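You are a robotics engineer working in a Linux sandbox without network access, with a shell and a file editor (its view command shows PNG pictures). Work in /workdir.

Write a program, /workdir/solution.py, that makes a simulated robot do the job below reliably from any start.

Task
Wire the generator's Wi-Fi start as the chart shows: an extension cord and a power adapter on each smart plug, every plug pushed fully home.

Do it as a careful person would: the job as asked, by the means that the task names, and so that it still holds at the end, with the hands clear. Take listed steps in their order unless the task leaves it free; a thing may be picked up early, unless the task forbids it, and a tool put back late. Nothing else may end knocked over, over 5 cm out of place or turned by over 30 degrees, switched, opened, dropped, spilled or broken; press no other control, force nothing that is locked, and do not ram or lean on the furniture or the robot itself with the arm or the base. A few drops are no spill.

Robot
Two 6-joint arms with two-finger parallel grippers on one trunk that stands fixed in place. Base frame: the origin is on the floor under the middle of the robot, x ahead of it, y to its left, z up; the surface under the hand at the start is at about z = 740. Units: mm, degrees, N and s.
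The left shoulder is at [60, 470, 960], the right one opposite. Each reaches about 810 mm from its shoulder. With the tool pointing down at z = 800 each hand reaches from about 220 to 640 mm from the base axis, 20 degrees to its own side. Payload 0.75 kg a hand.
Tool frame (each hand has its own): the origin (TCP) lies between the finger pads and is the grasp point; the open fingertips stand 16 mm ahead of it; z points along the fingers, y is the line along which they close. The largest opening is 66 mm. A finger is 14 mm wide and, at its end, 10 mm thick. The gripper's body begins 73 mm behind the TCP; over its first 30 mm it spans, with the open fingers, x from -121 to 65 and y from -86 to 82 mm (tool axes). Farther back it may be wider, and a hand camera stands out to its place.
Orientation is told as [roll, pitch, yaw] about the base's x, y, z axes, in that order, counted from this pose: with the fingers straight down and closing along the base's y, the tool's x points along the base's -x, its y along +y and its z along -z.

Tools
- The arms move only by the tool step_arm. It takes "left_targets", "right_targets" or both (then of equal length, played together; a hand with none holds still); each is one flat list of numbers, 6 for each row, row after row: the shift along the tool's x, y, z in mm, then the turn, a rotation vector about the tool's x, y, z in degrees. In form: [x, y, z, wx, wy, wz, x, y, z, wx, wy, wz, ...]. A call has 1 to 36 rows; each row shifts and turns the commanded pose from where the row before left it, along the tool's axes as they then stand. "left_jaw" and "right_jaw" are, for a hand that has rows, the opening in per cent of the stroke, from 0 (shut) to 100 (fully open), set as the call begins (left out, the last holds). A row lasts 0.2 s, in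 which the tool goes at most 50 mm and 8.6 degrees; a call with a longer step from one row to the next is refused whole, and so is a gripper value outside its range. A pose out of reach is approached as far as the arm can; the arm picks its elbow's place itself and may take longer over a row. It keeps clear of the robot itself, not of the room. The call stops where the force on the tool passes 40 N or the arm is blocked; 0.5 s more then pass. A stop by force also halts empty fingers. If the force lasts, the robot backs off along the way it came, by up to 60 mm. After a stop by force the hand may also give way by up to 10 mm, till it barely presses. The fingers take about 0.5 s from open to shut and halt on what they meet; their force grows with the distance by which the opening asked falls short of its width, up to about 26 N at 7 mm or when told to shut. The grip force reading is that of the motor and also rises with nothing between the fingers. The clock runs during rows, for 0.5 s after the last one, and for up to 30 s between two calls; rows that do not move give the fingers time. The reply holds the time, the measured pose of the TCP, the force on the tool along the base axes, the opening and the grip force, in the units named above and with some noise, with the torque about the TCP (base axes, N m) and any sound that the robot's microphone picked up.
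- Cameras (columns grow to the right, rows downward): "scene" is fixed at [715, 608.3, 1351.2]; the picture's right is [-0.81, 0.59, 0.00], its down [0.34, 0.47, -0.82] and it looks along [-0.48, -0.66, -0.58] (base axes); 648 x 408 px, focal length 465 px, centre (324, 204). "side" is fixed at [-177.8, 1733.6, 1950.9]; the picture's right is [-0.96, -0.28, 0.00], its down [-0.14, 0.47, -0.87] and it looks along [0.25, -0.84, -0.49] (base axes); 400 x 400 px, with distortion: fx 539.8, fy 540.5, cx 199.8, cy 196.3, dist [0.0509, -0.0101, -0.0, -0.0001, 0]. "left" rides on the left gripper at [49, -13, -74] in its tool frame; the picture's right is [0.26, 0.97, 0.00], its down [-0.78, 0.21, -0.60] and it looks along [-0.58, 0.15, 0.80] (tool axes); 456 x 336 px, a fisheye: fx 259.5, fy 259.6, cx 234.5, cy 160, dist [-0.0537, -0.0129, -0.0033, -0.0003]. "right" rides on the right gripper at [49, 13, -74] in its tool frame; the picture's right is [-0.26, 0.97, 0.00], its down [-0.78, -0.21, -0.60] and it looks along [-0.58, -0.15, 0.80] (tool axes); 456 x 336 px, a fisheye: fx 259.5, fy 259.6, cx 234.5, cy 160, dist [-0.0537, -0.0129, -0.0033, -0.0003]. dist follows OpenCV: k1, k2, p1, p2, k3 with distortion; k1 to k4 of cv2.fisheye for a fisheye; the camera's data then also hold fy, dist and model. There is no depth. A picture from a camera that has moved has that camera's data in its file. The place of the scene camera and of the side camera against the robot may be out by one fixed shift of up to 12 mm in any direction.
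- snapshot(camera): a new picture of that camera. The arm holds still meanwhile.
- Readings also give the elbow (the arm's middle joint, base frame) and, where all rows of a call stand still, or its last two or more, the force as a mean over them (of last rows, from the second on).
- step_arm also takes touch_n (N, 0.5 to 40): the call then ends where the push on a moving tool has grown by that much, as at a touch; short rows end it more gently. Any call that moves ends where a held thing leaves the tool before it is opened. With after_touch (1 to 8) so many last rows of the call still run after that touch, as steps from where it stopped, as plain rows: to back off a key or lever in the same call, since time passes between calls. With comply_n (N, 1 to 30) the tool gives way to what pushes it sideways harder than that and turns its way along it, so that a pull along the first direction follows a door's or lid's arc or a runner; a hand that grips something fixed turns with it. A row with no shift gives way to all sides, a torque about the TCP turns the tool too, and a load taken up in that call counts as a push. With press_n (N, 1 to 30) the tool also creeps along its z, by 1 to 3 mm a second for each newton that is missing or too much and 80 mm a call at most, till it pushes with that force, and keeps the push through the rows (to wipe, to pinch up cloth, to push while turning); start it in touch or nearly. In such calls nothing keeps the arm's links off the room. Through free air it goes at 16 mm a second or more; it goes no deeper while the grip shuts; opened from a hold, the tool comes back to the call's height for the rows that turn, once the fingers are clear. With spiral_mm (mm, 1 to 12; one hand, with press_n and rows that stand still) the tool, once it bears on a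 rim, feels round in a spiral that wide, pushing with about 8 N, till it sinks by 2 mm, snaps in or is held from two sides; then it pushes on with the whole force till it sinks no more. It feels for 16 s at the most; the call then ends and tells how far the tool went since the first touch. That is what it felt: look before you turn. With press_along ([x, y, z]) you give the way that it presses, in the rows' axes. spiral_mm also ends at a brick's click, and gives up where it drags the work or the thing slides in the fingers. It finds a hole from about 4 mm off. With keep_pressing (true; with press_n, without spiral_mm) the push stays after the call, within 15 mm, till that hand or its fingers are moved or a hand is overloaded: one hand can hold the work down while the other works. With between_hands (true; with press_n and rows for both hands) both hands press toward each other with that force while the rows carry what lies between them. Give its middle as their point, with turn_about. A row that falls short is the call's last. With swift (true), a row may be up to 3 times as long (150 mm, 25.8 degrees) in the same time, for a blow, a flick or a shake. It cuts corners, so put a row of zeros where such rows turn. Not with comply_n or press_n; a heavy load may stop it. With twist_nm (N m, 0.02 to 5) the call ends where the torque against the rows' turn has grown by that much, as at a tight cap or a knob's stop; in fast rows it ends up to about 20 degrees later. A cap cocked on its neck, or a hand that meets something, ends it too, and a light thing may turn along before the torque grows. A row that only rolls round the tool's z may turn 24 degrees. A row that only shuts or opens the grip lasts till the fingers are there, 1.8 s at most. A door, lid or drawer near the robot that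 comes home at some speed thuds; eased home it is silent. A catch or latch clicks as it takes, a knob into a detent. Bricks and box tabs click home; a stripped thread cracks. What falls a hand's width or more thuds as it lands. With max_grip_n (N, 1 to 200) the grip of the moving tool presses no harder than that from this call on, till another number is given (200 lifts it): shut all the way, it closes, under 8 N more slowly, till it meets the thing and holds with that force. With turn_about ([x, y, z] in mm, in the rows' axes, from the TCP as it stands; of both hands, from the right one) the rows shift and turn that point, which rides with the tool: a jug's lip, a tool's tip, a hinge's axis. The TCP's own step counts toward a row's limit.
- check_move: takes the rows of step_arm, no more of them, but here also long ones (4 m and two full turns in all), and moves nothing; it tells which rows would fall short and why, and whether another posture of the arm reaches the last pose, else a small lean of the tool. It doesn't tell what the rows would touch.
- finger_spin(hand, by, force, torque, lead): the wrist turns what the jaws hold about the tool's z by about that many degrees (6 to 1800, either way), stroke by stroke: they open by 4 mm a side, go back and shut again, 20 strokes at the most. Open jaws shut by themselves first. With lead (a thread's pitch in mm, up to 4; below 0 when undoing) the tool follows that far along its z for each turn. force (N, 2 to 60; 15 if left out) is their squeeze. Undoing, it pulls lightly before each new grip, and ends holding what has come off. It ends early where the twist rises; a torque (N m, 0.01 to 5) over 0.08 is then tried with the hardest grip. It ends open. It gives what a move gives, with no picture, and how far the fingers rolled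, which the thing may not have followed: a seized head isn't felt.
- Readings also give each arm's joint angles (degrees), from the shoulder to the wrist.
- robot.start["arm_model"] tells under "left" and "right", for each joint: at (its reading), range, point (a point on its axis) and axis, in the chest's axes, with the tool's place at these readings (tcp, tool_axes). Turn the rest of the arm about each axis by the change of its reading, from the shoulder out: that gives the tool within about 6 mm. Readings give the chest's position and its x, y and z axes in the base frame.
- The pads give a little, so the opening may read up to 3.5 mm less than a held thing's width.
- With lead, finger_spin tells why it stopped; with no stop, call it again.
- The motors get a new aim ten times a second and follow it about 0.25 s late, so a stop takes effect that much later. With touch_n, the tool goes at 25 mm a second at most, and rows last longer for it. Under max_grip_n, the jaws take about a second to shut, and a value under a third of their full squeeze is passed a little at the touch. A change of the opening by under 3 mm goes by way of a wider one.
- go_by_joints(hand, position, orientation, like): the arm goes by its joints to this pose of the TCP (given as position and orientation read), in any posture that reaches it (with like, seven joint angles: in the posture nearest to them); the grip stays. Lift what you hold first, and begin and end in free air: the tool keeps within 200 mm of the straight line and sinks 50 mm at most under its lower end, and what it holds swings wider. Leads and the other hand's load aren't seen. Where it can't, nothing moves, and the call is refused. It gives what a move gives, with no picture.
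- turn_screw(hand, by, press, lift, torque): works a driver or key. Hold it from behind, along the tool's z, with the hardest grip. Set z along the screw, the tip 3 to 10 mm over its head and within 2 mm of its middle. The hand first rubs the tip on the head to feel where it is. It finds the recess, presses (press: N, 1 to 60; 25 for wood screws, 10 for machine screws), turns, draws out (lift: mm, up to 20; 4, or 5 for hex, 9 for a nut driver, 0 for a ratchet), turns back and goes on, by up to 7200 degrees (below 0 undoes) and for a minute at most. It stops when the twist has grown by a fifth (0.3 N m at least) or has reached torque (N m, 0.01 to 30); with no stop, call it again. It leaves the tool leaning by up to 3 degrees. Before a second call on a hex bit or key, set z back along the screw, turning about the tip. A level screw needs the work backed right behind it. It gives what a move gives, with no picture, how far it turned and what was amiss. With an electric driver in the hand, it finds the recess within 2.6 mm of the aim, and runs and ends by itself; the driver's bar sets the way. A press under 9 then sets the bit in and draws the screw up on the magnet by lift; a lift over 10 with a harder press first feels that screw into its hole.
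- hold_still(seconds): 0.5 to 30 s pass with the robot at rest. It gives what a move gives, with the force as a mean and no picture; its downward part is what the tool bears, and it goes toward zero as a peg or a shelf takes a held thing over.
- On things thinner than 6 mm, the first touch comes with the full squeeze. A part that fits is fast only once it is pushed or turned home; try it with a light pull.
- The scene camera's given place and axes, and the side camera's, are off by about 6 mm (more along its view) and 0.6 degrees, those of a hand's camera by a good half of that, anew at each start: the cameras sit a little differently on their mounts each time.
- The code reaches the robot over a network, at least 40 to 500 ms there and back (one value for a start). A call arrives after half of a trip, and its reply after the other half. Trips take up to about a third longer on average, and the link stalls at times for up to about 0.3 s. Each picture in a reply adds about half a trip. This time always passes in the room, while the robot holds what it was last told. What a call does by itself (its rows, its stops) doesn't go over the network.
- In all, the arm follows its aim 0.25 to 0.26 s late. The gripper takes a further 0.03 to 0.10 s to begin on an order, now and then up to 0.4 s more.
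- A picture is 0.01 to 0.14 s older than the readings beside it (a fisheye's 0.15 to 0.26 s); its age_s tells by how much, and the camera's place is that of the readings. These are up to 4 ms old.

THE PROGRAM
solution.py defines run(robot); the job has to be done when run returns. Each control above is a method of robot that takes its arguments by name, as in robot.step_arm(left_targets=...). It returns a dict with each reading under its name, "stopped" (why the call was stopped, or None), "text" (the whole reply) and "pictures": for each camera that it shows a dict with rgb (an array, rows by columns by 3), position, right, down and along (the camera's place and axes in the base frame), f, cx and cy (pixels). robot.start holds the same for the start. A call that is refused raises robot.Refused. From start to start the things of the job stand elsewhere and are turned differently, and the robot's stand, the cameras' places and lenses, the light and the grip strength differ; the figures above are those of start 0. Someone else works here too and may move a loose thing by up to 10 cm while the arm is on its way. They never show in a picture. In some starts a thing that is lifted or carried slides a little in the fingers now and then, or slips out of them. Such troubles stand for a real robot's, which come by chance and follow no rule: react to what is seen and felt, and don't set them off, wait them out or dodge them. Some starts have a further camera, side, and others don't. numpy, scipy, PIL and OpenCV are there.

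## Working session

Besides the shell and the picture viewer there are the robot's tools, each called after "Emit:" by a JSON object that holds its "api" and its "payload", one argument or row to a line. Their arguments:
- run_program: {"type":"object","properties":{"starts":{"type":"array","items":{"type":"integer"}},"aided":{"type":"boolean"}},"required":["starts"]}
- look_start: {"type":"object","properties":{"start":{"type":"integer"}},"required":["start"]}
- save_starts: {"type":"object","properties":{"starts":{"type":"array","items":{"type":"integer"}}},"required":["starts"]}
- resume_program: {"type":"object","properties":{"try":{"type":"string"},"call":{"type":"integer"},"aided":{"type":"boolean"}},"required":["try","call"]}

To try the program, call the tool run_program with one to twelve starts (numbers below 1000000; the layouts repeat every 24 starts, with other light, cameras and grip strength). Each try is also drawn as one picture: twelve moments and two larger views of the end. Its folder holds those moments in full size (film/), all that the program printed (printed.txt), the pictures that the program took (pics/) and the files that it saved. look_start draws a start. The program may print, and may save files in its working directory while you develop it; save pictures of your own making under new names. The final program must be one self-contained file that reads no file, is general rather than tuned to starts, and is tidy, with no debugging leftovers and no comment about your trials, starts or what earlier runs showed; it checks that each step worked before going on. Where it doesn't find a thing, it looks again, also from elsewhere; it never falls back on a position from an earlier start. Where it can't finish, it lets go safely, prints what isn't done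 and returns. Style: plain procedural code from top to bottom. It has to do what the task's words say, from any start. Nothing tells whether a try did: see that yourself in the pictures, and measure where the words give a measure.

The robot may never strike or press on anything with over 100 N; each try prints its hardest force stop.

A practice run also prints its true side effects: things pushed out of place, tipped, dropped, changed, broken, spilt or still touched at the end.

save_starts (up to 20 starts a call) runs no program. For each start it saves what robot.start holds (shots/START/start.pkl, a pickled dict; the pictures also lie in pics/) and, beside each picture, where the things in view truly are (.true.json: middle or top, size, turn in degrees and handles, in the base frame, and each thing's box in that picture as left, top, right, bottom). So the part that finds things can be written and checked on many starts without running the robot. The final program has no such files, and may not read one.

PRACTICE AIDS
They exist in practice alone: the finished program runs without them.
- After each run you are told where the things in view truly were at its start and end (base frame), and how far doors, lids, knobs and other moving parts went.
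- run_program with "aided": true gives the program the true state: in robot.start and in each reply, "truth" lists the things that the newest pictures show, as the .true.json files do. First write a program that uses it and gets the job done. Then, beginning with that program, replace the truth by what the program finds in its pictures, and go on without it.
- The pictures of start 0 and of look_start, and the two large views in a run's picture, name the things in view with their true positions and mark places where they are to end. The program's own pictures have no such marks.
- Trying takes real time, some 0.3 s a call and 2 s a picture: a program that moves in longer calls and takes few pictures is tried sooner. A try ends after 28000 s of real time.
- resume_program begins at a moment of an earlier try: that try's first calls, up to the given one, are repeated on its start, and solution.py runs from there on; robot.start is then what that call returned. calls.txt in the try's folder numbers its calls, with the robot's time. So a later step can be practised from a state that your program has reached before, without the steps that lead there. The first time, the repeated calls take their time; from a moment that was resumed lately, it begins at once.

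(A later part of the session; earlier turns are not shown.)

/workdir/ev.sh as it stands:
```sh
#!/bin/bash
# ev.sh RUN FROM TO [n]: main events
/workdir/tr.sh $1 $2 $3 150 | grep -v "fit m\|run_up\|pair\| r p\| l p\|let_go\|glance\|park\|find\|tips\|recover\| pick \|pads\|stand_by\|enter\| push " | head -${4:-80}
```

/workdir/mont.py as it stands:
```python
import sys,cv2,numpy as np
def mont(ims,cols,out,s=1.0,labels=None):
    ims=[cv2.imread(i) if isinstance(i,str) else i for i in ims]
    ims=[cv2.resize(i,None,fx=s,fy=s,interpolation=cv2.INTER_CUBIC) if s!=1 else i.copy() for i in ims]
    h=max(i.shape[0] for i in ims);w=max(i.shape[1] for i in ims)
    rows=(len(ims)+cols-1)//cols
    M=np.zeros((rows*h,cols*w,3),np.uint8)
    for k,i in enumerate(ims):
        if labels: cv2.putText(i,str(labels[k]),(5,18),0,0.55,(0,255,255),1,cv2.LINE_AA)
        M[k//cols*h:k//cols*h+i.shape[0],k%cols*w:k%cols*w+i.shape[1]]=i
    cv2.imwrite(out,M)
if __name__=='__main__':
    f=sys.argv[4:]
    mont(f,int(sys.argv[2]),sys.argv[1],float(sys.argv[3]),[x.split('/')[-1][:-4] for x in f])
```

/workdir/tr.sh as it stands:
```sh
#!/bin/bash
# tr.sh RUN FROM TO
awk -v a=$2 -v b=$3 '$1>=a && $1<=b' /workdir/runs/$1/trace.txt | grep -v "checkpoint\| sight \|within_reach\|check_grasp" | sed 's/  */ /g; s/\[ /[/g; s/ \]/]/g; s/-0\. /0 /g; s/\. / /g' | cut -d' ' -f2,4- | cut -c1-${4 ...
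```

```bash
cd /workdir && ./ev.sh 041_start141 335 560 150 | grep -v "fetch\|make_way\|hand_over\|heard\|plug_into\|uncover" | cut -c1-100; python3 show.py 041_start141 '[353,355,359,361,373,375,377,383,389,391,393,425,427,429,431,433,467,497,501]' .65
```

```text
351 lay_down right
351 put_down right [429 -61 756.]/75
358 take left orange plug G((-14, 0) f0 s0 t35) True
366 before shutting: miss (base) [1.3 -1 0.3] F [0.8 -1.3 3.2]
367 TROUBLE something is in the way at the orange plug
373 take left orange plug G((-14, 0) f0 s0 t35) True
378 before shutting: miss (base) [0.2 -0.3 0.6] F [-3.1 2.6 1.8]
380 opening 28.9
382 insert left outlet [0 31 0.]/180
383 TROUBLE the orange plug has shifted in the fingers
385 lay_down left
385 put_down left [563 -3 750.]/-65
392 rearrange left orange plug 0
394 take left red smart plug G((-18.5, 5.1) f0 s0 t-12) False
401 before shutting: miss (base) [-1.4 -0.4 -0.6] F [-3.1 3.8 2.]
403 opening 61.4
403 put_down left [460 36 756.]/89
410 rearrange left orange plug 0
410 take left orange plug G((-14, 0) f180 s0 t-24) False
417 before shutting: miss (base) [0.4 1.4 -0.] F [-4.1 2.8 2.5]
419 opening 26.0
419 put_down left [543 41 750.]/-66
425 take left orange plug G((-14, 0) f0 s0 t35) True
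434 before shutting: miss (base) [2.2 -0.7 0.3] F [-3.4 2.5 2.]
435 TROUBLE something is in the way at the orange plug
441 rearrange left orange plug 0
441 take left orange plug G((-40, 0) f0 s0 t0) False
449 before shutting: miss (base) [-0.7 -0.8 4.2] F [-3.4 2.4 -0.7]
451 opening 18.8
451 put_down left [518 108 750.]/-51
457 take left orange plug G((-14, 0) f0 s0 t35) True
475 TROUBLE the hand does not settle over the orange plug
481 rearrange left orange plug 0
483 take left red smart plug G((-18.5, 5.1) f0 s0 t-12) False
488 before shutting: miss (base) [0.7 -1.1 -1.2] F [-3 4.9 0.4]
490 opening 61.3
490 put_down left [441 -13 756.]/103
497 take left orange plug G((-14, 0) f0 s0 t35) True
501 TROUBLE the orange plug is not where it was
507 take left orange plug G((-14, 0) f0 s0 t35) True
514 before shutting: miss (base) [0.2 0.5 0.2] F [-1.4 1.4 2.4]
516 opening 27.4
518 insert left outlet [0 31 0.]/180
531 slide left [597 229 779.]/101 .
550 rearrange left green plug 0
550 take left green plug G((-40, 0) f180 s0 t-50) False
557 before shutting: miss (base) [1.3 -0.5 -1.] F [-1.4 2.5 2.3]
559 opening 19.3
559 put_down left [361 99 750.]/-99
```

View /workdir/v/a.png

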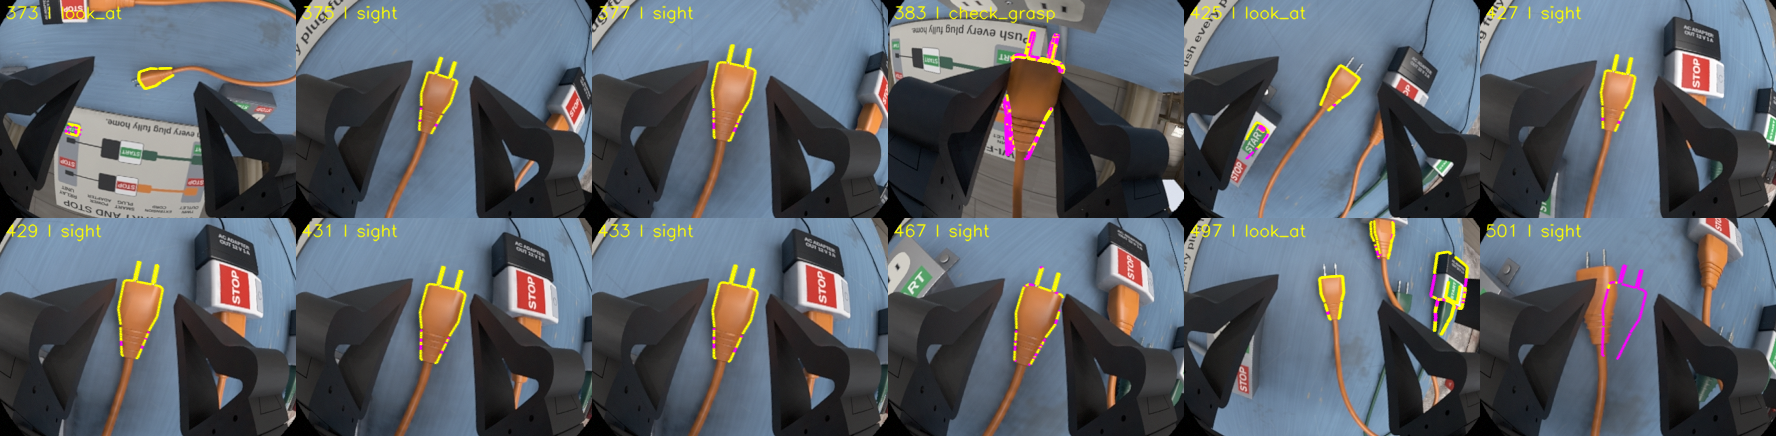

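```bash
cd /workdir && wc -l src/*.py && cat mk.sh && cat src/h_handle.py
```

```text
   61 src/a_geom.py
  140 src/b_shapes.py
  235 src/c_vision.py
  130 src/d_detect.py
  223 src/e_arms.py
  207 src/f_room.py
  259 src/g_look.py
  399 src/h_handle.py
  285 src/i_insert.py
   54 src/j_run.py
 1993 total
#!/bin/bash
# no arguments: the final program; else the sources with the given development files
cd /workdir; cat src/*.py "$@" > solution.py; python3 -m py_compile solution.py


# ---------------------------------------------------------------- picking up and putting down

# The fingers lean toward the thing's x axis turned by facing and swing; the pads meet it at point, where it is
# width across; the fingertips stay above the bench by clear; the wrist is wound up by no more than twist.
Grasp = namedtuple('Grasp', 'point width facing swing tilt clear cost twist', defaults=[360])
PIVOT = pose((0, 0, 8))  # where the pads pinch, in the tool's axes
CORDED_TWIST = 50  # a wrist wound farther would have to swing a cord the long way round
PADS = {'cord': ((-14, 0), 26.6, 2.), 'barrel': ((-12, 0), 12.6, 1.5),
        'smart plug': ((-18.5, 5.1), 61.7, 3.), 'adapter': ((-18, 0), 55.4, 3.)}


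def working_grasps(name, facing=0):
    """The grasps that leave a thing's mating face free and in the camera's sight."""
    point, width, clear = PADS[family(name)]
    swings = {'barrel': (0, 5, -5, 10, -10, 20, -20), 'cord': (0, 4, -4)}.get(family(name), (0,))
    corded = any(family(other) != 'smart plug' for other, _ in members(name))
    most = CORDED_TWIST if corded else 360
    costs = (0, .3, .05, .3, .75) if name in CORD_PLUGS else (0, .15, .15, .4, .45)
    return [Grasp(point, width, facing, swing, tilt, clear, abs(swing) * width / 300 + cost, most)
            for tilt, cost in zip((35, 32, 39, 43, 29.5), costs) for swing in swings]


def next_grasps(name):
    """The hand and the plainest grasp for a loose thing's next joint, if it has one to make."""
    joined = [family(other) for other, _ in members(name)]
    if joined[0] == 'smart plug':
        takers = [('left', 180)] if 'adapter' not in joined else [('right', 0)] if 'cord' not in joined else []
    else:
        takers = [('left' if joined[0] == 'cord' else 'right', 0)]
    return [(hand, working_grasps(name, facing)[0]) for hand, facing in takers]


def carrying_grasps(name, by_cord=False):
    """The grasps that serve just to move a thing: also above a cord that lies beside it, by its tail or prongs,
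    or across its faces. Or else those by its cord."""
    point, width, clear = PADS[family(name)]
    holds = {'cord': [(point, width, 0, 3, 0), (point, width, 0, 9, .15), ((-40, 0), 17, 0, 3, .3)]
             + [((-6, y), width, 0, 6, .4) for y in (-3, 3)],
             'barrel': [(point, width, 0, clear, 0)],
             'smart plug': [(point, width, 0, 9, 0), ((-18.5, 22), 37.1, 90, 9, .1), ((-18.5, -19), 37.1, 90, 9, .2)],
             'adapter': [(point, width, 0, 9, 0)] + [((-18, y), 35.9, 90, 9, .2) for y in (-20, 20)]}[family(name)]
    if by_cord:
        holds = [((x, 0), 8, 0, 1.5, -x / 150) for x in (-70, -95, -120, -145) if family(name) == 'cord']
    grasps = [Grasp(point, width, facing + flip, swing, tilt, clear, cost + abs(tilt) / 150 + abs(swing) / 40)
              for point, width, facing, clear, cost in holds if not facing or len(members(name)) == 1
              for flip in (0, 180) for swing in ((0, 12, -12) if width < 40 else (0,))
              for tilt in (0, 12, -12, 24, -24, 35, -35, -43, -50)]
    if name in CORD_PLUGS and not by_cord:
        grasps += [Grasp((13, 0), 14, facing, 0, tilt, 3, .7)
                   for facing, tilt in ((180, 24), (180, 35), (0, -24), (0, -35), (0, -43))]
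    return [grasp for grasp in grasps if in_sight(name, grasp)]


def in_sight(name, grasp):
    """Whether the camera sees the thing well from just above a grasp."""
    camera = hovering(grasp_pose(name, np.eye(4), grasp), 25) @ MOUNTS['left']
    _, down, along = middle(SHAPES[kind_of(name)], inverse(camera))
    return abs(down) < .6 * along


def grasp_opening(grasp):
    spare = 20 if grasp.facing % 180 or grasp.point[0] < -50 else 11
    return min(round(grasp.width + spare + abs(grasp.swing) / 4), STROKE)


def grasp_pose(name, T, grasp):
    """The tool's pose for a grasp on a thing that lies at T."""
    up = T[:3, 2] * np.sign(T[2, 2]) if family(name) in ('smart plug', 'adapter') else np.array((0, 0, 1.))
    side = np.cross(up, T[:3, 0]) / length(np.cross(up, T[:3, 0]))
    frame = pose(carry(T, (*grasp.point, 0)), np.c_[T[:3, 0], side, np.cross(T[:3, 0], side)])
    tilt = np.radians(grasp.tilt)
    reach = (SHAPES[kind_of(name)]['rest'] - grasp.clear - 7 * abs(np.sin(tilt))) / np.cos(tilt)
    return frame @ leaning((0, 0, 0), grasp.facing + grasp.swing, grasp.tilt) @ pose((0, 0, reach - 16))


def downward(T):
    """The way to come down to a grasp so that the camera keeps the thing in sight."""
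    way = T[:3, :3] @ (-.574, 0, .819) - (0, 0, 1)
    return way / length(way)


def hovering(T, height):
    return pose(height * downward(T) / downward(T)[2]) @ T


def grasp_ease(hand, name, T, grasp, room):
    goal = grasp_pose(name, T, grasp)
    if twist(hand, goal) > grasp.twist:
        return -1
    return ease(hand, [goal, hovering(goal, 25), hovering(goal, 50)], hand_points(grasp_opening(grasp)), room, floor=-6)


def best_grasps(hands, name, grasps, room, least):
    """The hands and grasps that can take a thing where it lies with the least ease given, the best first."""
    rated = [(grasp.cost - freedom + FUMBLES.count((hand, name, grasp.point, grasp.facing)), hand, grasp)
             for hand in hands for grasp in grasps
             for freedom in [grasp_ease(hand, name, PLACES[name], grasp, room)] if freedom > least]
    return [(hand, grasp) for _, hand, grasp in sorted(rated)]


def places_near(name, T, turns):
    """Flat poses for a thing round about a pose, each with how far off it is, the nearest first."""
    shifts = np.arange(-200, 201, 20)
    shape = SHAPES[kind_of(name)]
    centre = middle(shape, np.eye(4)) * (1, 1, 0)
    x, y, _ = carry(T, centre)
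    for way, dx, dy, yaw in sorted((np.hypot(dx, dy) + abs(yaw), dx, dy, yaw)
                                   for dx, dy, yaw in product(shifts, shifts, turns)):
        place = pose((x + dx, y + dy, BENCH + shape['rest']), (0, 0, heading(T) + yaw)) @ pose(-centre)
        if EDGES['near'] < x + dx < 580 and -420 < y + dy < 330 and tethered(name, place):
            yield way, place


def settled(name, T, grasp):
    """Where a thing comes to rest that is moved to T. A cord springs its end round toward the line from its bend."""
    if family(name) != 'cord':
        return T
    was = heading(PLACES[name])
    aside = (turn((0, 0, -was)) @ (T[:3, 3] - PLACES[name][:3, 3]))[1]
    spring = wrap(was + np.degrees(np.arctan(aside / BEND)) - heading(T)) * (.55 if grasp.point[0] > -20 else .9)
    return T @ pose((-40, 0, 0), (0, 0, spring)) @ pose((40, 0, 0))


def graspable(hand, name, grasps):
    """A test of places, from 0 to 1: could the hand take the thing there, even if its cord springs it round a little?"""
    room = obstacles([name])
    springs = (0, 12, -12) if family(name) in ('cord', 'barrel') else (0,)

    def able(T, yaw, least):
        return any(grasp_ease(hand, name, T @ pose(rotation=(0, 0, yaw)), grasp, room) > least for grasp in grasps)

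    return lambda T: able(T, 0, .5) and np.mean([able(T, yaw, .1) for yaw in springs])


def out_of_the_way(name, other, grasp):
    """A test of places: would the thing there leave room for a grasp on another?"""
    solids = np.array([walls(carry(T, solid)) for member, T in members(name)
                       for solid in [bounds(kind_of(member))] + [brick(*TRAIL)] * (family(member) == 'cord')])
    needed = carry(grasp_pose(other, PLACES[other], grasp), hand_points(grasp_opening(grasp)))
    return lambda T: outside(carry(inverse(T), needed), solids) > 8


def loose_others(name):
    """The other things that are not plugged in, the nearest first."""
    return sorted((other for other in PLACES if ' ' in other and other != name and other not in SEATS),
                  key=lambda other: length(PLACES[other][:3, 3] - PLACES[name][:3, 3]))


def free_place(hand, name, grasp, suits):
    """The nearest place that passes a test, where a hand can lay a thing clear of others.
    Places are shunned that spoil a grasp to come or a cord's shape, or from which it had to be moved again."""
    room, body = obstacles([name]), load_points(name)
    wishes = [out_of_the_way(name, other, later) for other in loose_others(name) for taker, later in next_grasps(other)
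              if grasp_ease(taker, other, PLACES[other], later, obstacles([name, other])) > .15]
    start = twist(hand, grasp_pose(name, PLACES[name], grasp))
    turns = (0, 15, -15, 30, -30) + ((45, -45) if cord_ends(name) else (60, -60, 90, -90, 135, -135, 180))
    hanging = max(overhang(name, PLACES[name]) + 10, 40)
    best, least = None, np.inf
    for way, T in places_near(name, PLACES[name], turns):
        if way > least:
            break
        rest = settled(name, T, grasp)
        placed = np.vstack([carry(T, body), carry(rest, body)])
        gap = clearance(placed, room)
        repeats = sum(other == name and length(point - T[:3, 3]) < 45 for other, point in LAID)
        cost = way + 4 * max(30 - gap, 0) + 100 * repeats + 1.5 * backing(name, T) + 300 * crosses(name, rest)
        if (gap > 8 and cost < least and placed[:, 0].min() > EDGES['near'] + 7 and overhang(name, rest) < hanging
                and suits(rest) and grasp_ease(hand, name, T, grasp, room) > .15
                and abs(twist(hand, grasp_pose(name, T, grasp)) - start) < 200):
            cost += 200 * (1 - suits(rest)) + 70 * sum(not wish(rest) for wish in wishes)
            if cost < least:
                best, least = T, cost
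    return best


def sight(hand, name, radius, least):
    """Looks at a thing from close by and notes where it lies."""
    view, shape = look(hand), shape_of(name)
    round_shape = family(name) in ('cord', 'barrel')
    turns = [(roll, 0, yaw) for yaw in ((-8, 0, 8) if radius > 10 else (0,))
             for roll in ((0, 90) if family(name) == 'cord' and radius > 10 else (0,))]
    found = refine(view, shape, PLACES[name], radius, (6, 6, 4, 10, 5, 6) if round_shape else (6, 6, 3, 2, 3, 6), turns)
    if found['match'] < (least if colour_share(view, shape, found['T']) > .5 else .75):
        raise Trouble(f'the {name} is not where it was')
    note_place(name, grounded(shape, found))


def fall_short(hand, goal):
    """How far a hand has stopped from its goal. If it has met something on the way down, it stops pressing on it."""
    short = tool_now(hand)[:3, 3] - goal[:3, 3]
    if short[2] > 2.5:
        relax([hand])
    return short


def take(hand, name, grasp, working):
    """Comes down on a thing, guided by the camera, shuts the fingers and lifts it."""
    def goal():
        return grasp_pose(name, PLACES[name], grasp)

    over = 2 * SHAPES[kind_of(name)]['rest'] - grasp.clear + 4
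    room_to_err = np.clip((grasp_opening(grasp) - grasp.width) / 6, .8, 2)
    travel(hand, hovering(goal(), over + 30), **jaw(hand, grasp_opening(grasp)))
    sight(hand, name, 30, .47 if working else .4)
    for attempt in range(8):
        run_up(hand, hovering(goal(), over), downward(goal()), attempt)
        sight(hand, name, 6, .47 if working else .4)
        miss = offset(inverse(hovering(goal(), over)) @ tool_now(hand))
        if abs(miss[1]) < room_to_err and length(miss[:3]) < 3 and length(miss[3:]) < 3:
            break
    else:
        raise Trouble(f'the hand does not settle over the {name}')
    for _ in range(2):
        drive({hand: onward(hand, goal())}, pace=8)
        if tool_now(hand)[2, 3] < goal()[2, 3] + 2.5 or force_now(hand)[2] > 7:
            break
    short = fall_short(hand, goal())
    tips = carry(tool_now(hand), [(0, side * (opening_now(hand) / 2 + 2), 18) for side in (1, -1)])
    if length(short) < 13:
        grip(hand, 0)
    blocked = length(short) >= 13 or opening_now(hand) > grasp.width + (3.5 if working else 10)
    if blocked or short[2] > 4.5:
        SNAGS.extend(tips)
    if blocked:
        raise Trouble(f'something is in the way at the {name}')
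    grasp = grasp._replace(swing=0, clear=grasp.clear + max(short[2] - 1, 0))
    flat = pose((0, 0, 0), (0 if PLACES[name][2, 2] > 0 or family(name) != 'smart plug' else 180, 0, 0))
    inside = inverse(grasp_pose(name, flat, grasp)) @ flat
    if family(name) == 'cord' and working and 18 < opening_now(hand) < 23:
        inside = inside @ pose(rotation=(90, 0, 0))
    elif opening_now(hand) < grasp.width - (4 if working else grasp.width / 2):
        raise Trouble(f'the fingers did not shut squarely on the {name}')
    ARMS[hand].update(holds=name, grasp=inside, hold=grasp)
    for end, _ in cord_ends(name):
        CORDS.pop(end.split()[0], None)
    go_straight(hand, hovering(tool_now(hand), 30))


def held_pose(hand):
    return tool_now(hand) @ ARMS[hand]['grasp']


def held_shape(hand, host=None):
    """The shape of what a hand holds. Over a box its prongs look dark instead of bright."""
    shape = shape_of(ARMS[hand]['holds'])
    return {**shape, 'solids': [(solid, 'black' if mix == 'white' and host in FIXTURES else mix)
                                for solid, mix in shape['solids']]}


def check_grasp(hand, host=None):
    """Measures how the thing sits in the fingers, where it may have slid, pivoted or rolled, and that it still sits well.
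    At the host it has been measured before, and is taken to have shifted only if that fits better."""
    arm, view, shape = ARMS[hand], look(hand), held_shape(hand, host)
    pivots = range(-12, 13, 3) if family(arm['holds']) == 'cord' else [0]
    rolls = range(-60, 61, 15) if len(pivots) > 1 and not host and opening_now(hand) > 26.7 else [0]
    guesses = [tool_now(hand) @ PIVOT @ pose(rotation=(0, angle, 0)) @ inverse(PIVOT) @ arm['grasp']
               @ pose(rotation=(roll, 0, 0)) for angle in pivots for roll in rolls]
    found = max((refine(view, shape, T, 16, (4, 4, 4, 2, 2, 2)) for T in guesses), key=lambda found: found['match'])
    if host:
        steady = refine(view, shape, held_pose(hand), 0, (2, 2, 1, 1, 1, 1))
        found = steady if steady['match'] > found['match'] - (.025 if len(pivots) > 1 else .08) else found
    if found['match'] < (.3 if host else .5):
        raise Trouble(f'the {arm["holds"]} is not seen in the fingers')
    arm['grasp'] = arm['mount'] @ found['T']
    usual = (*arm['hold'].point, 4 * (family(arm['holds']) == 'barrel'))
    along, *across = (inverse(arm['grasp']) @ PIVOT)[:3, 3] - usual
    lean = np.degrees(np.arcsin(abs(arm['grasp'][2, 0])))
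    if abs(along) > 7 or length(across) > 6 or not (22 < lean < 62 if host in FIXTURES else 25 < lean < 52):
        raise Trouble(f'the {arm["holds"]} has shifted in the fingers')


def let_go(hand):
    """Opens the fingers and draws the hand back."""
    arm = ARMS[hand]
    if arm['holds'] and arm['holds'] not in SEATS:
        note_place(arm['holds'], held_pose(hand))
    arm['holds'] = None
    grip(hand, opening_now(hand) + 12)
    T = tool_now(hand)
    go_straight(hand, raised(T @ pose((0, 0, -25)), 25))


def put_down(hand, T):
    arm = ARMS[hand]
    goal = grasp_pose(arm['holds'], T, arm['hold'])
    travel(hand, hovering(goal, 25), pace=25)
    go_straight(hand, goal, pace=8)
    fall_short(hand, goal)
    let_go(hand)


def lay_down(hand):
    """Puts what the hand holds on a free place near where it was last noted;
    a smart plug where it can be taken for its next joint."""
    name, grasp = ARMS[hand]['holds'], ARMS[hand]['hold']
    tests = [graspable(taker, name, [later]) for taker, later in next_grasps(name) if family(name) == 'smart plug']
    for suits in tests + [lambda T: True]:
        place = free_place(hand, name, grasp, suits)
        if place is not None:
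            return put_down(hand, place)
    raise Trouble(f'there is no room for the {name}')


def fetch(movers, name, suits, shrink, seen_by=None, by_cord=False):
    """Moves a thing, with one of the given hands, to a place that passes a test; tells whether it could."""
    grasps = carrying_grasps(name, by_cord)
    for mover, grasp in best_grasps(movers, name, grasps, obstacles([name], shrink=shrink), 0)[:12:2]:
        place = free_place(mover, name, grasp, suits)
        if place is not None:
            park(OTHER[mover])
            if mover != seen_by:
                find(mover, name)
            FUMBLES.append((mover, name, grasp.point, grasp.facing))
            take(mover, name, grasp, False)
            put_down(mover, place)
            FUMBLES.pop()
            LAID.append((name, place[:3, 3]))
            if mover != seen_by:
                park(mover)
            return True
    return False


def hand_over(hand, name):
    """If this hand cannot even lift a thing, has the other lay it where it can."""
    grasps = carrying_grasps(name)
    plain = [grasp for grasp in grasps if grasp.tilt in (0, 35) and grasp.cost < .25]
    return (not best_grasps([hand], name, grasps, obstacles([name], shrink=8), 0)
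            and fetch([OTHER[hand]], name, graspable(hand, name, plain), 8))


def make_way(hands, name, grasps, shrink):
    """Moves aside a loose neighbour that keeps the hands from these grasps on a thing; tells whether it could."""
    for other in loose_others(name)[:3]:
        for _, grasp in best_grasps(hands, name, grasps, obstacles([name, other]), .15)[:1]:
            aside = out_of_the_way(other, name, grasp)
            if not aside(PLACES[other]) and fetch(SIDE, other, aside, shrink):
                return True
    return False


def bring_closer(hand, name, facing):
    """Moves a thing at least part of the way to where a hand works best; tells whether it could."""
    def awkward(T):
        return length(T[:2, 3] - (410, 90 * SIDE[hand])) + 2 * abs(wrap(heading(T) + facing + 100 * SIDE[hand]))

    return fetch(SIDE, name, lambda T: awkward(T) < awkward(PLACES[name]) - 70, 8, hand)


def make_room(name):
    """Moves a near neighbour well away from a thing; tells whether it could."""
    def away(T):
        return length(T[:3, 3] - PLACES[name][:3, 3])

    return any(fetch(SIDE, other, lambda T: away(T) > max(away(PLACES[other]) + 70, 200), 8)
               for other in loose_others(name)[:3] if away(PLACES[other]) < 220)


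def rearrange(hand, name, facing):
    """Moves a thing or a neighbour so that a hand may get at it; tells whether it could.
    The safest ways come first, but fall back each time they have been tried."""
    working, carrying = working_grasps(name, facing), carrying_grasps(name)
    within = graspable(hand, name, working[:1])

    def suits(T):
        return not crosses(name, T) and within(T)

    ways = [(fetch, SIDE, name, suits, 0, hand), (make_way, [hand], name, working, 0),
            (fetch, SIDE, name, suits, 8, hand), (make_way, SIDE, name, carrying, 8), (hand_over, hand, name),
            (fetch, SIDE, name, suits, 0, hand, True), (bring_closer, hand, name, facing),
            (fetch, SIDE, name, within, 8, hand), (fetch, SIDE, name, within, 0, hand, True), (make_room, name)]
    for number in sorted(range(len(ways)), key=lambda number: number + 1.6 * TRIED.count((name, number))):
        TRIED.append((name, number))
        if ways[number][0](*ways[number][1:]):
            return True
        TRIED.pop()
    return False


def within_reach(hand, name, facing=0):
    """Finds a thing and rearranges until a working grasp is possible, if need be a tight one; returns that grasp."""
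    grasps = working_grasps(name, facing)
    busy = [other for other in SIDE if ARMS[other]['holds']]
    for moves in range(7):
        find(hand, name)
        choices = best_grasps([hand], name, grasps, obstacles([name], busy), 0 if moves or busy else .15)
        if choices or busy or moves == 6 or not rearrange(hand, name, facing):
            break
    choices = choices or best_grasps([hand], name, grasps, obstacles([name], busy, 8), 0)
    if not choices:
        raise Trouble(f'the {name} is out of reach')
    return choices[0][1]


def pick(hand, name, facing=0):
    take(hand, name, within_reach(hand, name, facing), True)
    check_grasp(hand)
```

```bash
cd /workdir && cat src/i_insert.py src/j_run.py
```

```text
# ---------------------------------------------------------------- plugging in
# A seat is the held thing's pose in its host's axes once it is home. The host is a box, or is held by the other hand.
# The link is the host's pose as the cameras measured it, in the axes of the hand that holds it or else of the base.

def holders(host):
    return [hand for hand in SIDE if ARMS[hand]['holds'] == host]


def anchor(host):
    return next((tool_now(hand) for hand in holders(host)), np.eye(4))


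def prong_length(hand):
    return max(solid[:, 0].max() for solid, _ in SHAPES[kind_of(ARMS[hand]['holds'])]['solids'])


def prong_tips(hand, home):
    """How deep the prongs are in, and how far off the middle."""
    return carry(inverse(home) @ held_pose(hand), (prong_length(hand), 0, 0))


def backed_off(hand, home, gap):
    """The tool's pose with the held thing this far short of home."""
    return home @ pose((-gap, 0, 0)) @ inverse(ARMS[hand]['grasp'])


def measure(hand, host, link, unsure=False):
    """Looks at the held thing and its host together; renews the grasps and returns the link."""
    hands = [hand] + holders(host)
    views = [look(looker) for looker in hands]
    shapes = [held_shape(hand, host), shape_of(host)]
    if host in FIXTURES:
        bare = max(carry(inverse(link), held_pose(hand)[:3, 3])[2], .5)
        shapes[0]['solids'] = [(np.minimum(solid, (bare, 99, 99)), mix) for solid, mix in shapes[0]['solids']]
    priors = ([inverse(held_pose(hand)) @ anchor(host) @ link]
              + [inverse(ARMS[looker]['mount']) @ ARMS[looker]['grasp'] for looker in hands])
    shifts = [(0, 0, 0), *(4 * np.eye(3)), *(-4 * np.eye(3))]
    starts = [pose(shift) @ priors[0] for shift in (shifts if unsure else shifts[:1])]
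    if unsure and host in FIXTURES:
        found = refine(views[0], shapes[1], link, 28, (4, 4, 4, 2, 2, 2), covering=covers(shapes[0], priors[1]))
        starts = [inverse(priors[1]) @ found['T']]
    slips = [firmness((1, 1, 1, 2, 2, 2))] * 2
    if host in FIXTURES:
        slips = [firmness((.3, .3, .3, .3, 2, .3), inverse(ARMS[hand]['grasp']) @ PIVOT)]
    stiffness = block_diag(firmness((4, 3, 3, 1.5, 1.5, 1.5)), *slips)
    poses, matches = max((fit_pair(views, shapes, [start] + priors[1:], priors, stiffness) for start in starts),
                         key=lambda result: sum(result[1][1::2]))
    for looker, T in zip(hands, poses[1:]):
        ARMS[looker]['grasp'] = ARMS[looker]['mount'] @ T
    link = inverse(anchor(host)) @ held_pose(hand) @ poses[0]
    astray = any(length(link[:3, 3] - ARMS[holder]['grasp'][:3, 3]) > 10 for holder in holders(host))
    if astray or min(matches[::2]) < .3 or max(matches[1::2]) < .35:
        raise Trouble(f'the {ARMS[hand]["holds"]} is not seen at the {host}')
    return link


def bearing(hand, joints, change, home, force):
    """The aim at which the joints, turning on by a change, push along the prongs with a force."""
    return aim_for(hand, joints, np.clip(change / .03, -1, 1)) + give(hand, home[:3, 3], force * home[:3, 0])


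def line_up(hand, host, seat, link):
    """Brings the prongs just before their holes; over a box a little beyond, since they skid back as they touch."""
    aside = np.array((0, 1.1 * (host in FIXTURES)))
    for attempt in range(8):
        home = anchor(host) @ link @ seat @ pose((0, *aside))
        run_up(hand, backed_off(hand, home, prong_length(hand) + (1.8 if attempt else 3.5)), home[:3, 0], attempt)
        link = measure(hand, host, link)
        home = anchor(host) @ link @ seat
        if length(prong_tips(hand, home)[1:] - aside) < 1 and length(angles(inverse(home) @ held_pose(hand))) < 3:
            break
    return link


def slide(hand, home, spot):
    """Slides the prongs over the face under a light push, past a spot and back to it, and there pushes harder."""
    toward = spot - prong_tips(hand, home)[1:]
    shifts = [(1, *(toward + 2.7 * toward / length(toward))), (1, *toward), (2, *toward)]
    path = [joints_now(hand)]
    for shift in shifts:
        path.append(solve_near(hand, pose(home[:3, :3] @ shift) @ tool_now(hand), path[-1]))
    drive({hand: [bearing(hand, q, q - before, home, force)
                  for before, q, force in zip(path, path[1:], (4, 4, 10)) for _ in range(2)]}, pace=3)


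def enter(hand, host, seat, link):
    """Slips the prongs into their holes with little force, feeling to and fro if they miss.
    Returns the link if they are in."""
    link = line_up(hand, host, seat, link)
    home = anchor(host) @ link @ seat
    aims = onward(hand, pose(home[:3, 0] * (2 - prong_tips(hand, home)[0])) @ tool_now(hand))
    drive({hand: aims + [aims[-1] + give(hand, home[:3, 3], 5 * home[:3, 0])]}, pace=1.5)
    for spot in ((0, .6), (.3, .8), (.3, 3.5), (.3, -2), (1.3, 3), (-1, -1.5), (-1.3, 2), (1.3, -1), None):
        link = measure(hand, host, link)
        home = anchor(host) @ link @ seat
        if prong_tips(hand, home)[0] > 2.3:
            return link
        if spot:
            slide(hand, home, spot)
    return None


def push(hand, host, seat, link, most):
    """Pushes along the prongs, harder step by step, until they snap home."""
    braced = {holder: joints_now(holder) for holder in holders(host)}
    for force in (6, *range(12, most + 1, 3)):
        home = anchor(host) @ link @ seat
        gap = prong_length(hand) - prong_tips(hand, home)[0]
        if 'snap' in HEARD or gap < -4 or max(length(force_now(either)) for either in SIDE) > 33:
            break
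        q, beyond = (solve(hand, backed_off(hand, home, gap - way)) for way in (1, 2))
        aims = {holder: [bearing(holder, joints, 0, home, -force)] for holder, joints in braced.items()}
        drive({**aims, hand: [bearing(hand, q, beyond - q, home, force)]}, pace=2.5)


def push_home(hand, host, seat, link):
    """Pushes until the held thing is heard or seen to be home, easing off and lining it up anew in between.
    Tells whether it is in at all."""
    name = ARMS[hand]['holds']
    LOOSE.add(name)
    gaps = []
    for most in (30, 42, 48, 48):
        attempt_to(push, hand, host, seat, link, most)
        attempt_to(relax, [hand] + holders(host))
        if 'snap' not in HEARD:
            with suppress(Trouble):
                link = measure(hand, host, link)
                gaps.append(prong_length(hand) - prong_tips(hand, anchor(host) @ link @ seat)[0])
        if 'snap' in HEARD or len(gaps) > 2 and max(gaps[-2:]) < 1.3:
            LOOSE.discard(name)
            break
        if gaps and gaps[-1] > prong_length(hand) - 3:
            return False
    return True


def insert(hand, host, seat):
    """From just before its host, puts the held thing in. If it does not go in, draws it back and begins anew."""
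    for _ in range(3):
        for holder in [hand] + holders(host):
            check_grasp(holder, host)
        link = next((ARMS[holder]['grasp'] for holder in holders(host)), PLACES[host])
        go_straight(hand, backed_off(hand, anchor(host) @ link @ seat, prong_length(hand) + 9))
        HEARD.discard('snap')
        with suppress(Trouble):
            link = enter(hand, host, seat, measure(hand, host, link, True))
            if link is not None and push_home(hand, host, seat, link):
                return
        go_straight(hand, pose(-22 * held_pose(hand)[:3, 0]) @ tool_now(hand), pace=6)
    raise Trouble(f'the {ARMS[hand]["holds"]} does not enter the {host}')


def box_seat(hand, box, label):
    """Of the ways in which the held thing fits a box's socket, the one that the hand takes most freely."""
    room, points = obstacles(), hand_points(round(opening_now(hand)) + 12)
    rolls = range(0, 360, 15 if box == 'relay' else 180)
    seats = [pose((0, SOCKET_GAP * (1 if label == 'STOP' else -1), 0), turn((0, 0, roll)) @ turn((0, 90, 0)))
             for roll in rolls]

    def freedom(seat):
        poses = [backed_off(hand, PLACES[box] @ seat, gap) for gap in (9, 45)]
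        return ease(hand, poses, points, room) + min(slack(solve(hand, T)) for T in poses) / 100

    seat = max(seats, key=freedom)
    if freedom(seat) < 0:
        raise Trouble(f'the hand cannot reach {label} on the {box}')
    return seat


def leave_in_box(hand, box, seat):
    arm = ARMS[hand]
    SEATS[arm['holds']] = box, seat
    RELEASES[arm['holds']] = tool_now(hand), {key: arm[key] for key in ('holds', 'grasp', 'hold')}
    note_place(box, PLACES[box])
    let_go(hand)


def uncover(hand, name):
    """A cord that is in the outlet may have dragged its smart plug up to this plug or across its cord.
    Lays that smart plug farther back."""
    for smart in [host for socket, (host, _) in SEATS.items()
                  if 'socket' in socket and socket.replace('socket', 'plug') in SEATS]:
        find(hand, smart)
        find(hand, name)
        x, y, _ = PLACES[name][:3, 3]
        if PLACES[smart][0, 3] < x + 65 and y < PLACES['outlet'][1, 3]:
            fetch(SIDE, smart, lambda T: T[0, 3] > min(x + 90, 520) and abs(heading(T) - 90) < 35, 8, hand)


def plug_into_box(name, box, label):
    hand = FIXTURES[box]
    park(OTHER[hand])
    if name in CORD_PLUGS and not attempt_to(uncover, hand, name):
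        recover()
    pick(hand, name)
    seat = box_seat(hand, box, label)
    travel(hand, backed_off(hand, PLACES[box] @ seat, 40), pace=25)
    insert(hand, box, seat)
    leave_in_box(hand, box, seat)


def check_plug(name):
    """Takes hold of a plug in a box again, and pushes it home if it has come up. If it is gone, so is its seat."""
    (box, seat), (T, holding) = SEATS[name], RELEASES[name]
    hand = FIXTURES[box]
    park(OTHER[hand])
    travel(hand, T @ pose((0, 0, -45)), **jaw(hand, holding['hold'].width + 16))
    go_straight(hand, T, pace=8)
    grip(hand, 0)
    del SEATS[name]
    if opening_now(hand) < holding['hold'].width * .6:
        raise Trouble(f'the {name} has come out of the {box}')
    ARMS[hand].update(holding)
    HEARD.discard('snap')
    link, depth = held_pose(hand) @ inverse(seat), 0
    with suppress(Trouble):
        check_grasp(hand, box)
        link = measure(hand, box, PLACES[box], True)
        depth = prong_tips(hand, link @ seat)[0]
    if name in LOOSE or depth < prong_length(hand) - 1:
        push_home(hand, box, seat, link)
    if name in LOOSE:
        raise Trouble(f'the {name} does not go home')
    leave_in_box(hand, box, seat)


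def meeting(host, seat):
    """The seat, or its upside down twin, and the tools' poses for joining what the hands hold.
    They meet low and close to where the host lay, so that a cord keeps its shape."""
    def tools(place, roll, seat):
        T = place @ pose(rotation=(roll, 0, 0))
        return {'left': T @ inverse(ARMS['left']['grasp'] @ seat), 'right': T @ inverse(ARMS['right']['grasp'])}

    roll, seat = min(product(range(0, 360, 45), (seat, seat @ pose(rotation=(180, 0, 0)))),
                     key=lambda choice: max(T[2, 2] for T in tools(np.eye(4), *choice).values()))
    room, points = obstacles(), {hand: laden_points(hand) for hand in SIDE}
    near = PLACES[host] @ seat @ pose((-35, 0, 0))
    shifts = range(-180, 181, 30)
    places = sorted(product(shifts, shifts, (0, 20, 40, 70, 100), range(54, 127, 12)),
                    key=lambda place: length((place[0], place[1], 2 * place[2], 2.5 * (place[3] - heading(near)))))
    for least in (.7, .1):
        for x, y, z, yaw in places:
            poses = tools(pose((near[0, 3] + x, near[1, 3] + y, BENCH + 50 + z), (0, 0, yaw)), roll, seat)
            away = pose(turn((0, 0, yaw)) @ (-40, 0, 0)) @ poses['right']
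            if (tethered(ARMS['right']['holds'], poses['right'] @ ARMS['right']['grasp'])
                    and all(twist(hand, T) < CORDED_TWIST for hand, T in poses.items())
                    and ease('right', [poses['right'], away], points['right'], room, 10) > least
                    and ease('left', [poses['left']], points['left'], room, 10) > least):
                return seat, poses['left'], away
    raise Trouble('the hands have no room to meet')


def stand_by(other):
    """Lifts the right hand just clear of where the left has to go. Farther back it would run over its lead."""
    x, y, _ = tool_now('right')[:3, 3]
    edge = carry(other, hand_points(STROKE))[:, 1].min()
    travel('right', leaning((np.clip(x, 330, 500), min(y, edge - 90), BENCH + 80), 90, 35), pace=25)


def join(host, facing, name, seat):
    """Plugs a thing, with the right hand, into a host in the left, and lays both down by the smart plug."""
    park('right')
    grasp = within_reach('left', host, facing)
    park('left')
    pick('right', name)
    stand_by(grasp_pose(host, PLACES[host], grasp))
    pick('left', host, facing)
    seat, left, right = meeting(host, seat)
    travel('left', left, pace=25)
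    relax(['left'])
    travel('right', right, pace=25)
    insert('right', host, seat)
    if family(host) == 'smart plug':
        keeper, SEATS[name] = 'left', (host, seat)
    else:
        keeper, SEATS[host] = 'right', (name, inverse(seat))
    let_go(OTHER[keeper])
    if keeper == 'right':
        plug = host.replace('socket', 'plug')
        glance('left', plug, PLACES[plug][:3, 3], distance=230)
    park(OTHER[keeper])
    note_place(ARMS[keeper]['holds'], held_pose(keeper))
    lay_down(keeper)


# ---------------------------------------------------------------- the job

def free_hand(hand):
    """Draws a hand back, lays down what it still holds and takes it clear."""
    if ARMS[hand]['holds'] in set(PLACES) - set(SEATS) and opening_now(hand) > 6:
        go_straight(hand, pose(-25 * held_pose(hand)[:3, 0]) @ tool_now(hand))
        lay_down(hand)
    elif ARMS[hand]['holds'] or tool_now(hand)[2, 3] < BENCH + 80:
        let_go(hand)
    park(hand)


def recover():
    attempt_to(relax, SIDE)
    for hand in ('right', 'left'):
        if not any(attempt_to(free_hand, hand) for _ in range(3)):
            attempt_to(let_go, hand)


def check_plugs():
    """Goes over the loose plugs in the boxes; over all of them if one was heard to come out."""
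    doubtful = [name for name in RELEASES if name in SEATS and (name in LOOSE or 'pop' in HEARD)]
    HEARD.discard('pop')
    for name in doubtful:
        if not attempt_to(check_plug, name):
            recover()


def run(robot):
    if not survey(begin(robot)):
        print('Nothing is wired: not all parts were found.')
        return
    jobs = {f'{label} barrel': (plug_into_box, f'{label} barrel', 'relay', label) for label in ('START', 'STOP')}
    chains = [('START', 'green', 'green smart plug'), ('STOP', 'orange', 'red smart plug')]
    for label, colour, smart in chains:
        jobs[f'{label} adapter'] = (join, smart, 180, f'{label} adapter', pose((-37.1, 0, 0)))
        jobs[f'{colour} socket'] = (join, f'{colour} socket', 0, smart, pose(rotation=(0, 0, 180)))
    for label, colour, _ in chains[::-1]:
        jobs[f'{colour} plug'] = (plug_into_box, f'{colour} plug', 'outlet', label)
    for in_order in (True, True, False, False):
        for number, (name, (job, *arguments)) in enumerate(jobs.items()):
            if in_order and name in CORD_PLUGS and not set(list(jobs)[:number]) <= set(SEATS):
                break
            for setbacks in (SNAGS, FUMBLES, TRIED, LAID):
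                setbacks.clear()
            for _ in range(3):
                if name not in SEATS and not attempt_to(job, *arguments):
                    recover()
        check_plugs()
    recover()
    missing = [name for name in jobs if name not in SEATS or (LOOSE & {name, SEATS[name][0]})]
    print('Not plugged in: ' + ', '.join(missing) + '.' if missing else 'Everything is plugged in.')
```

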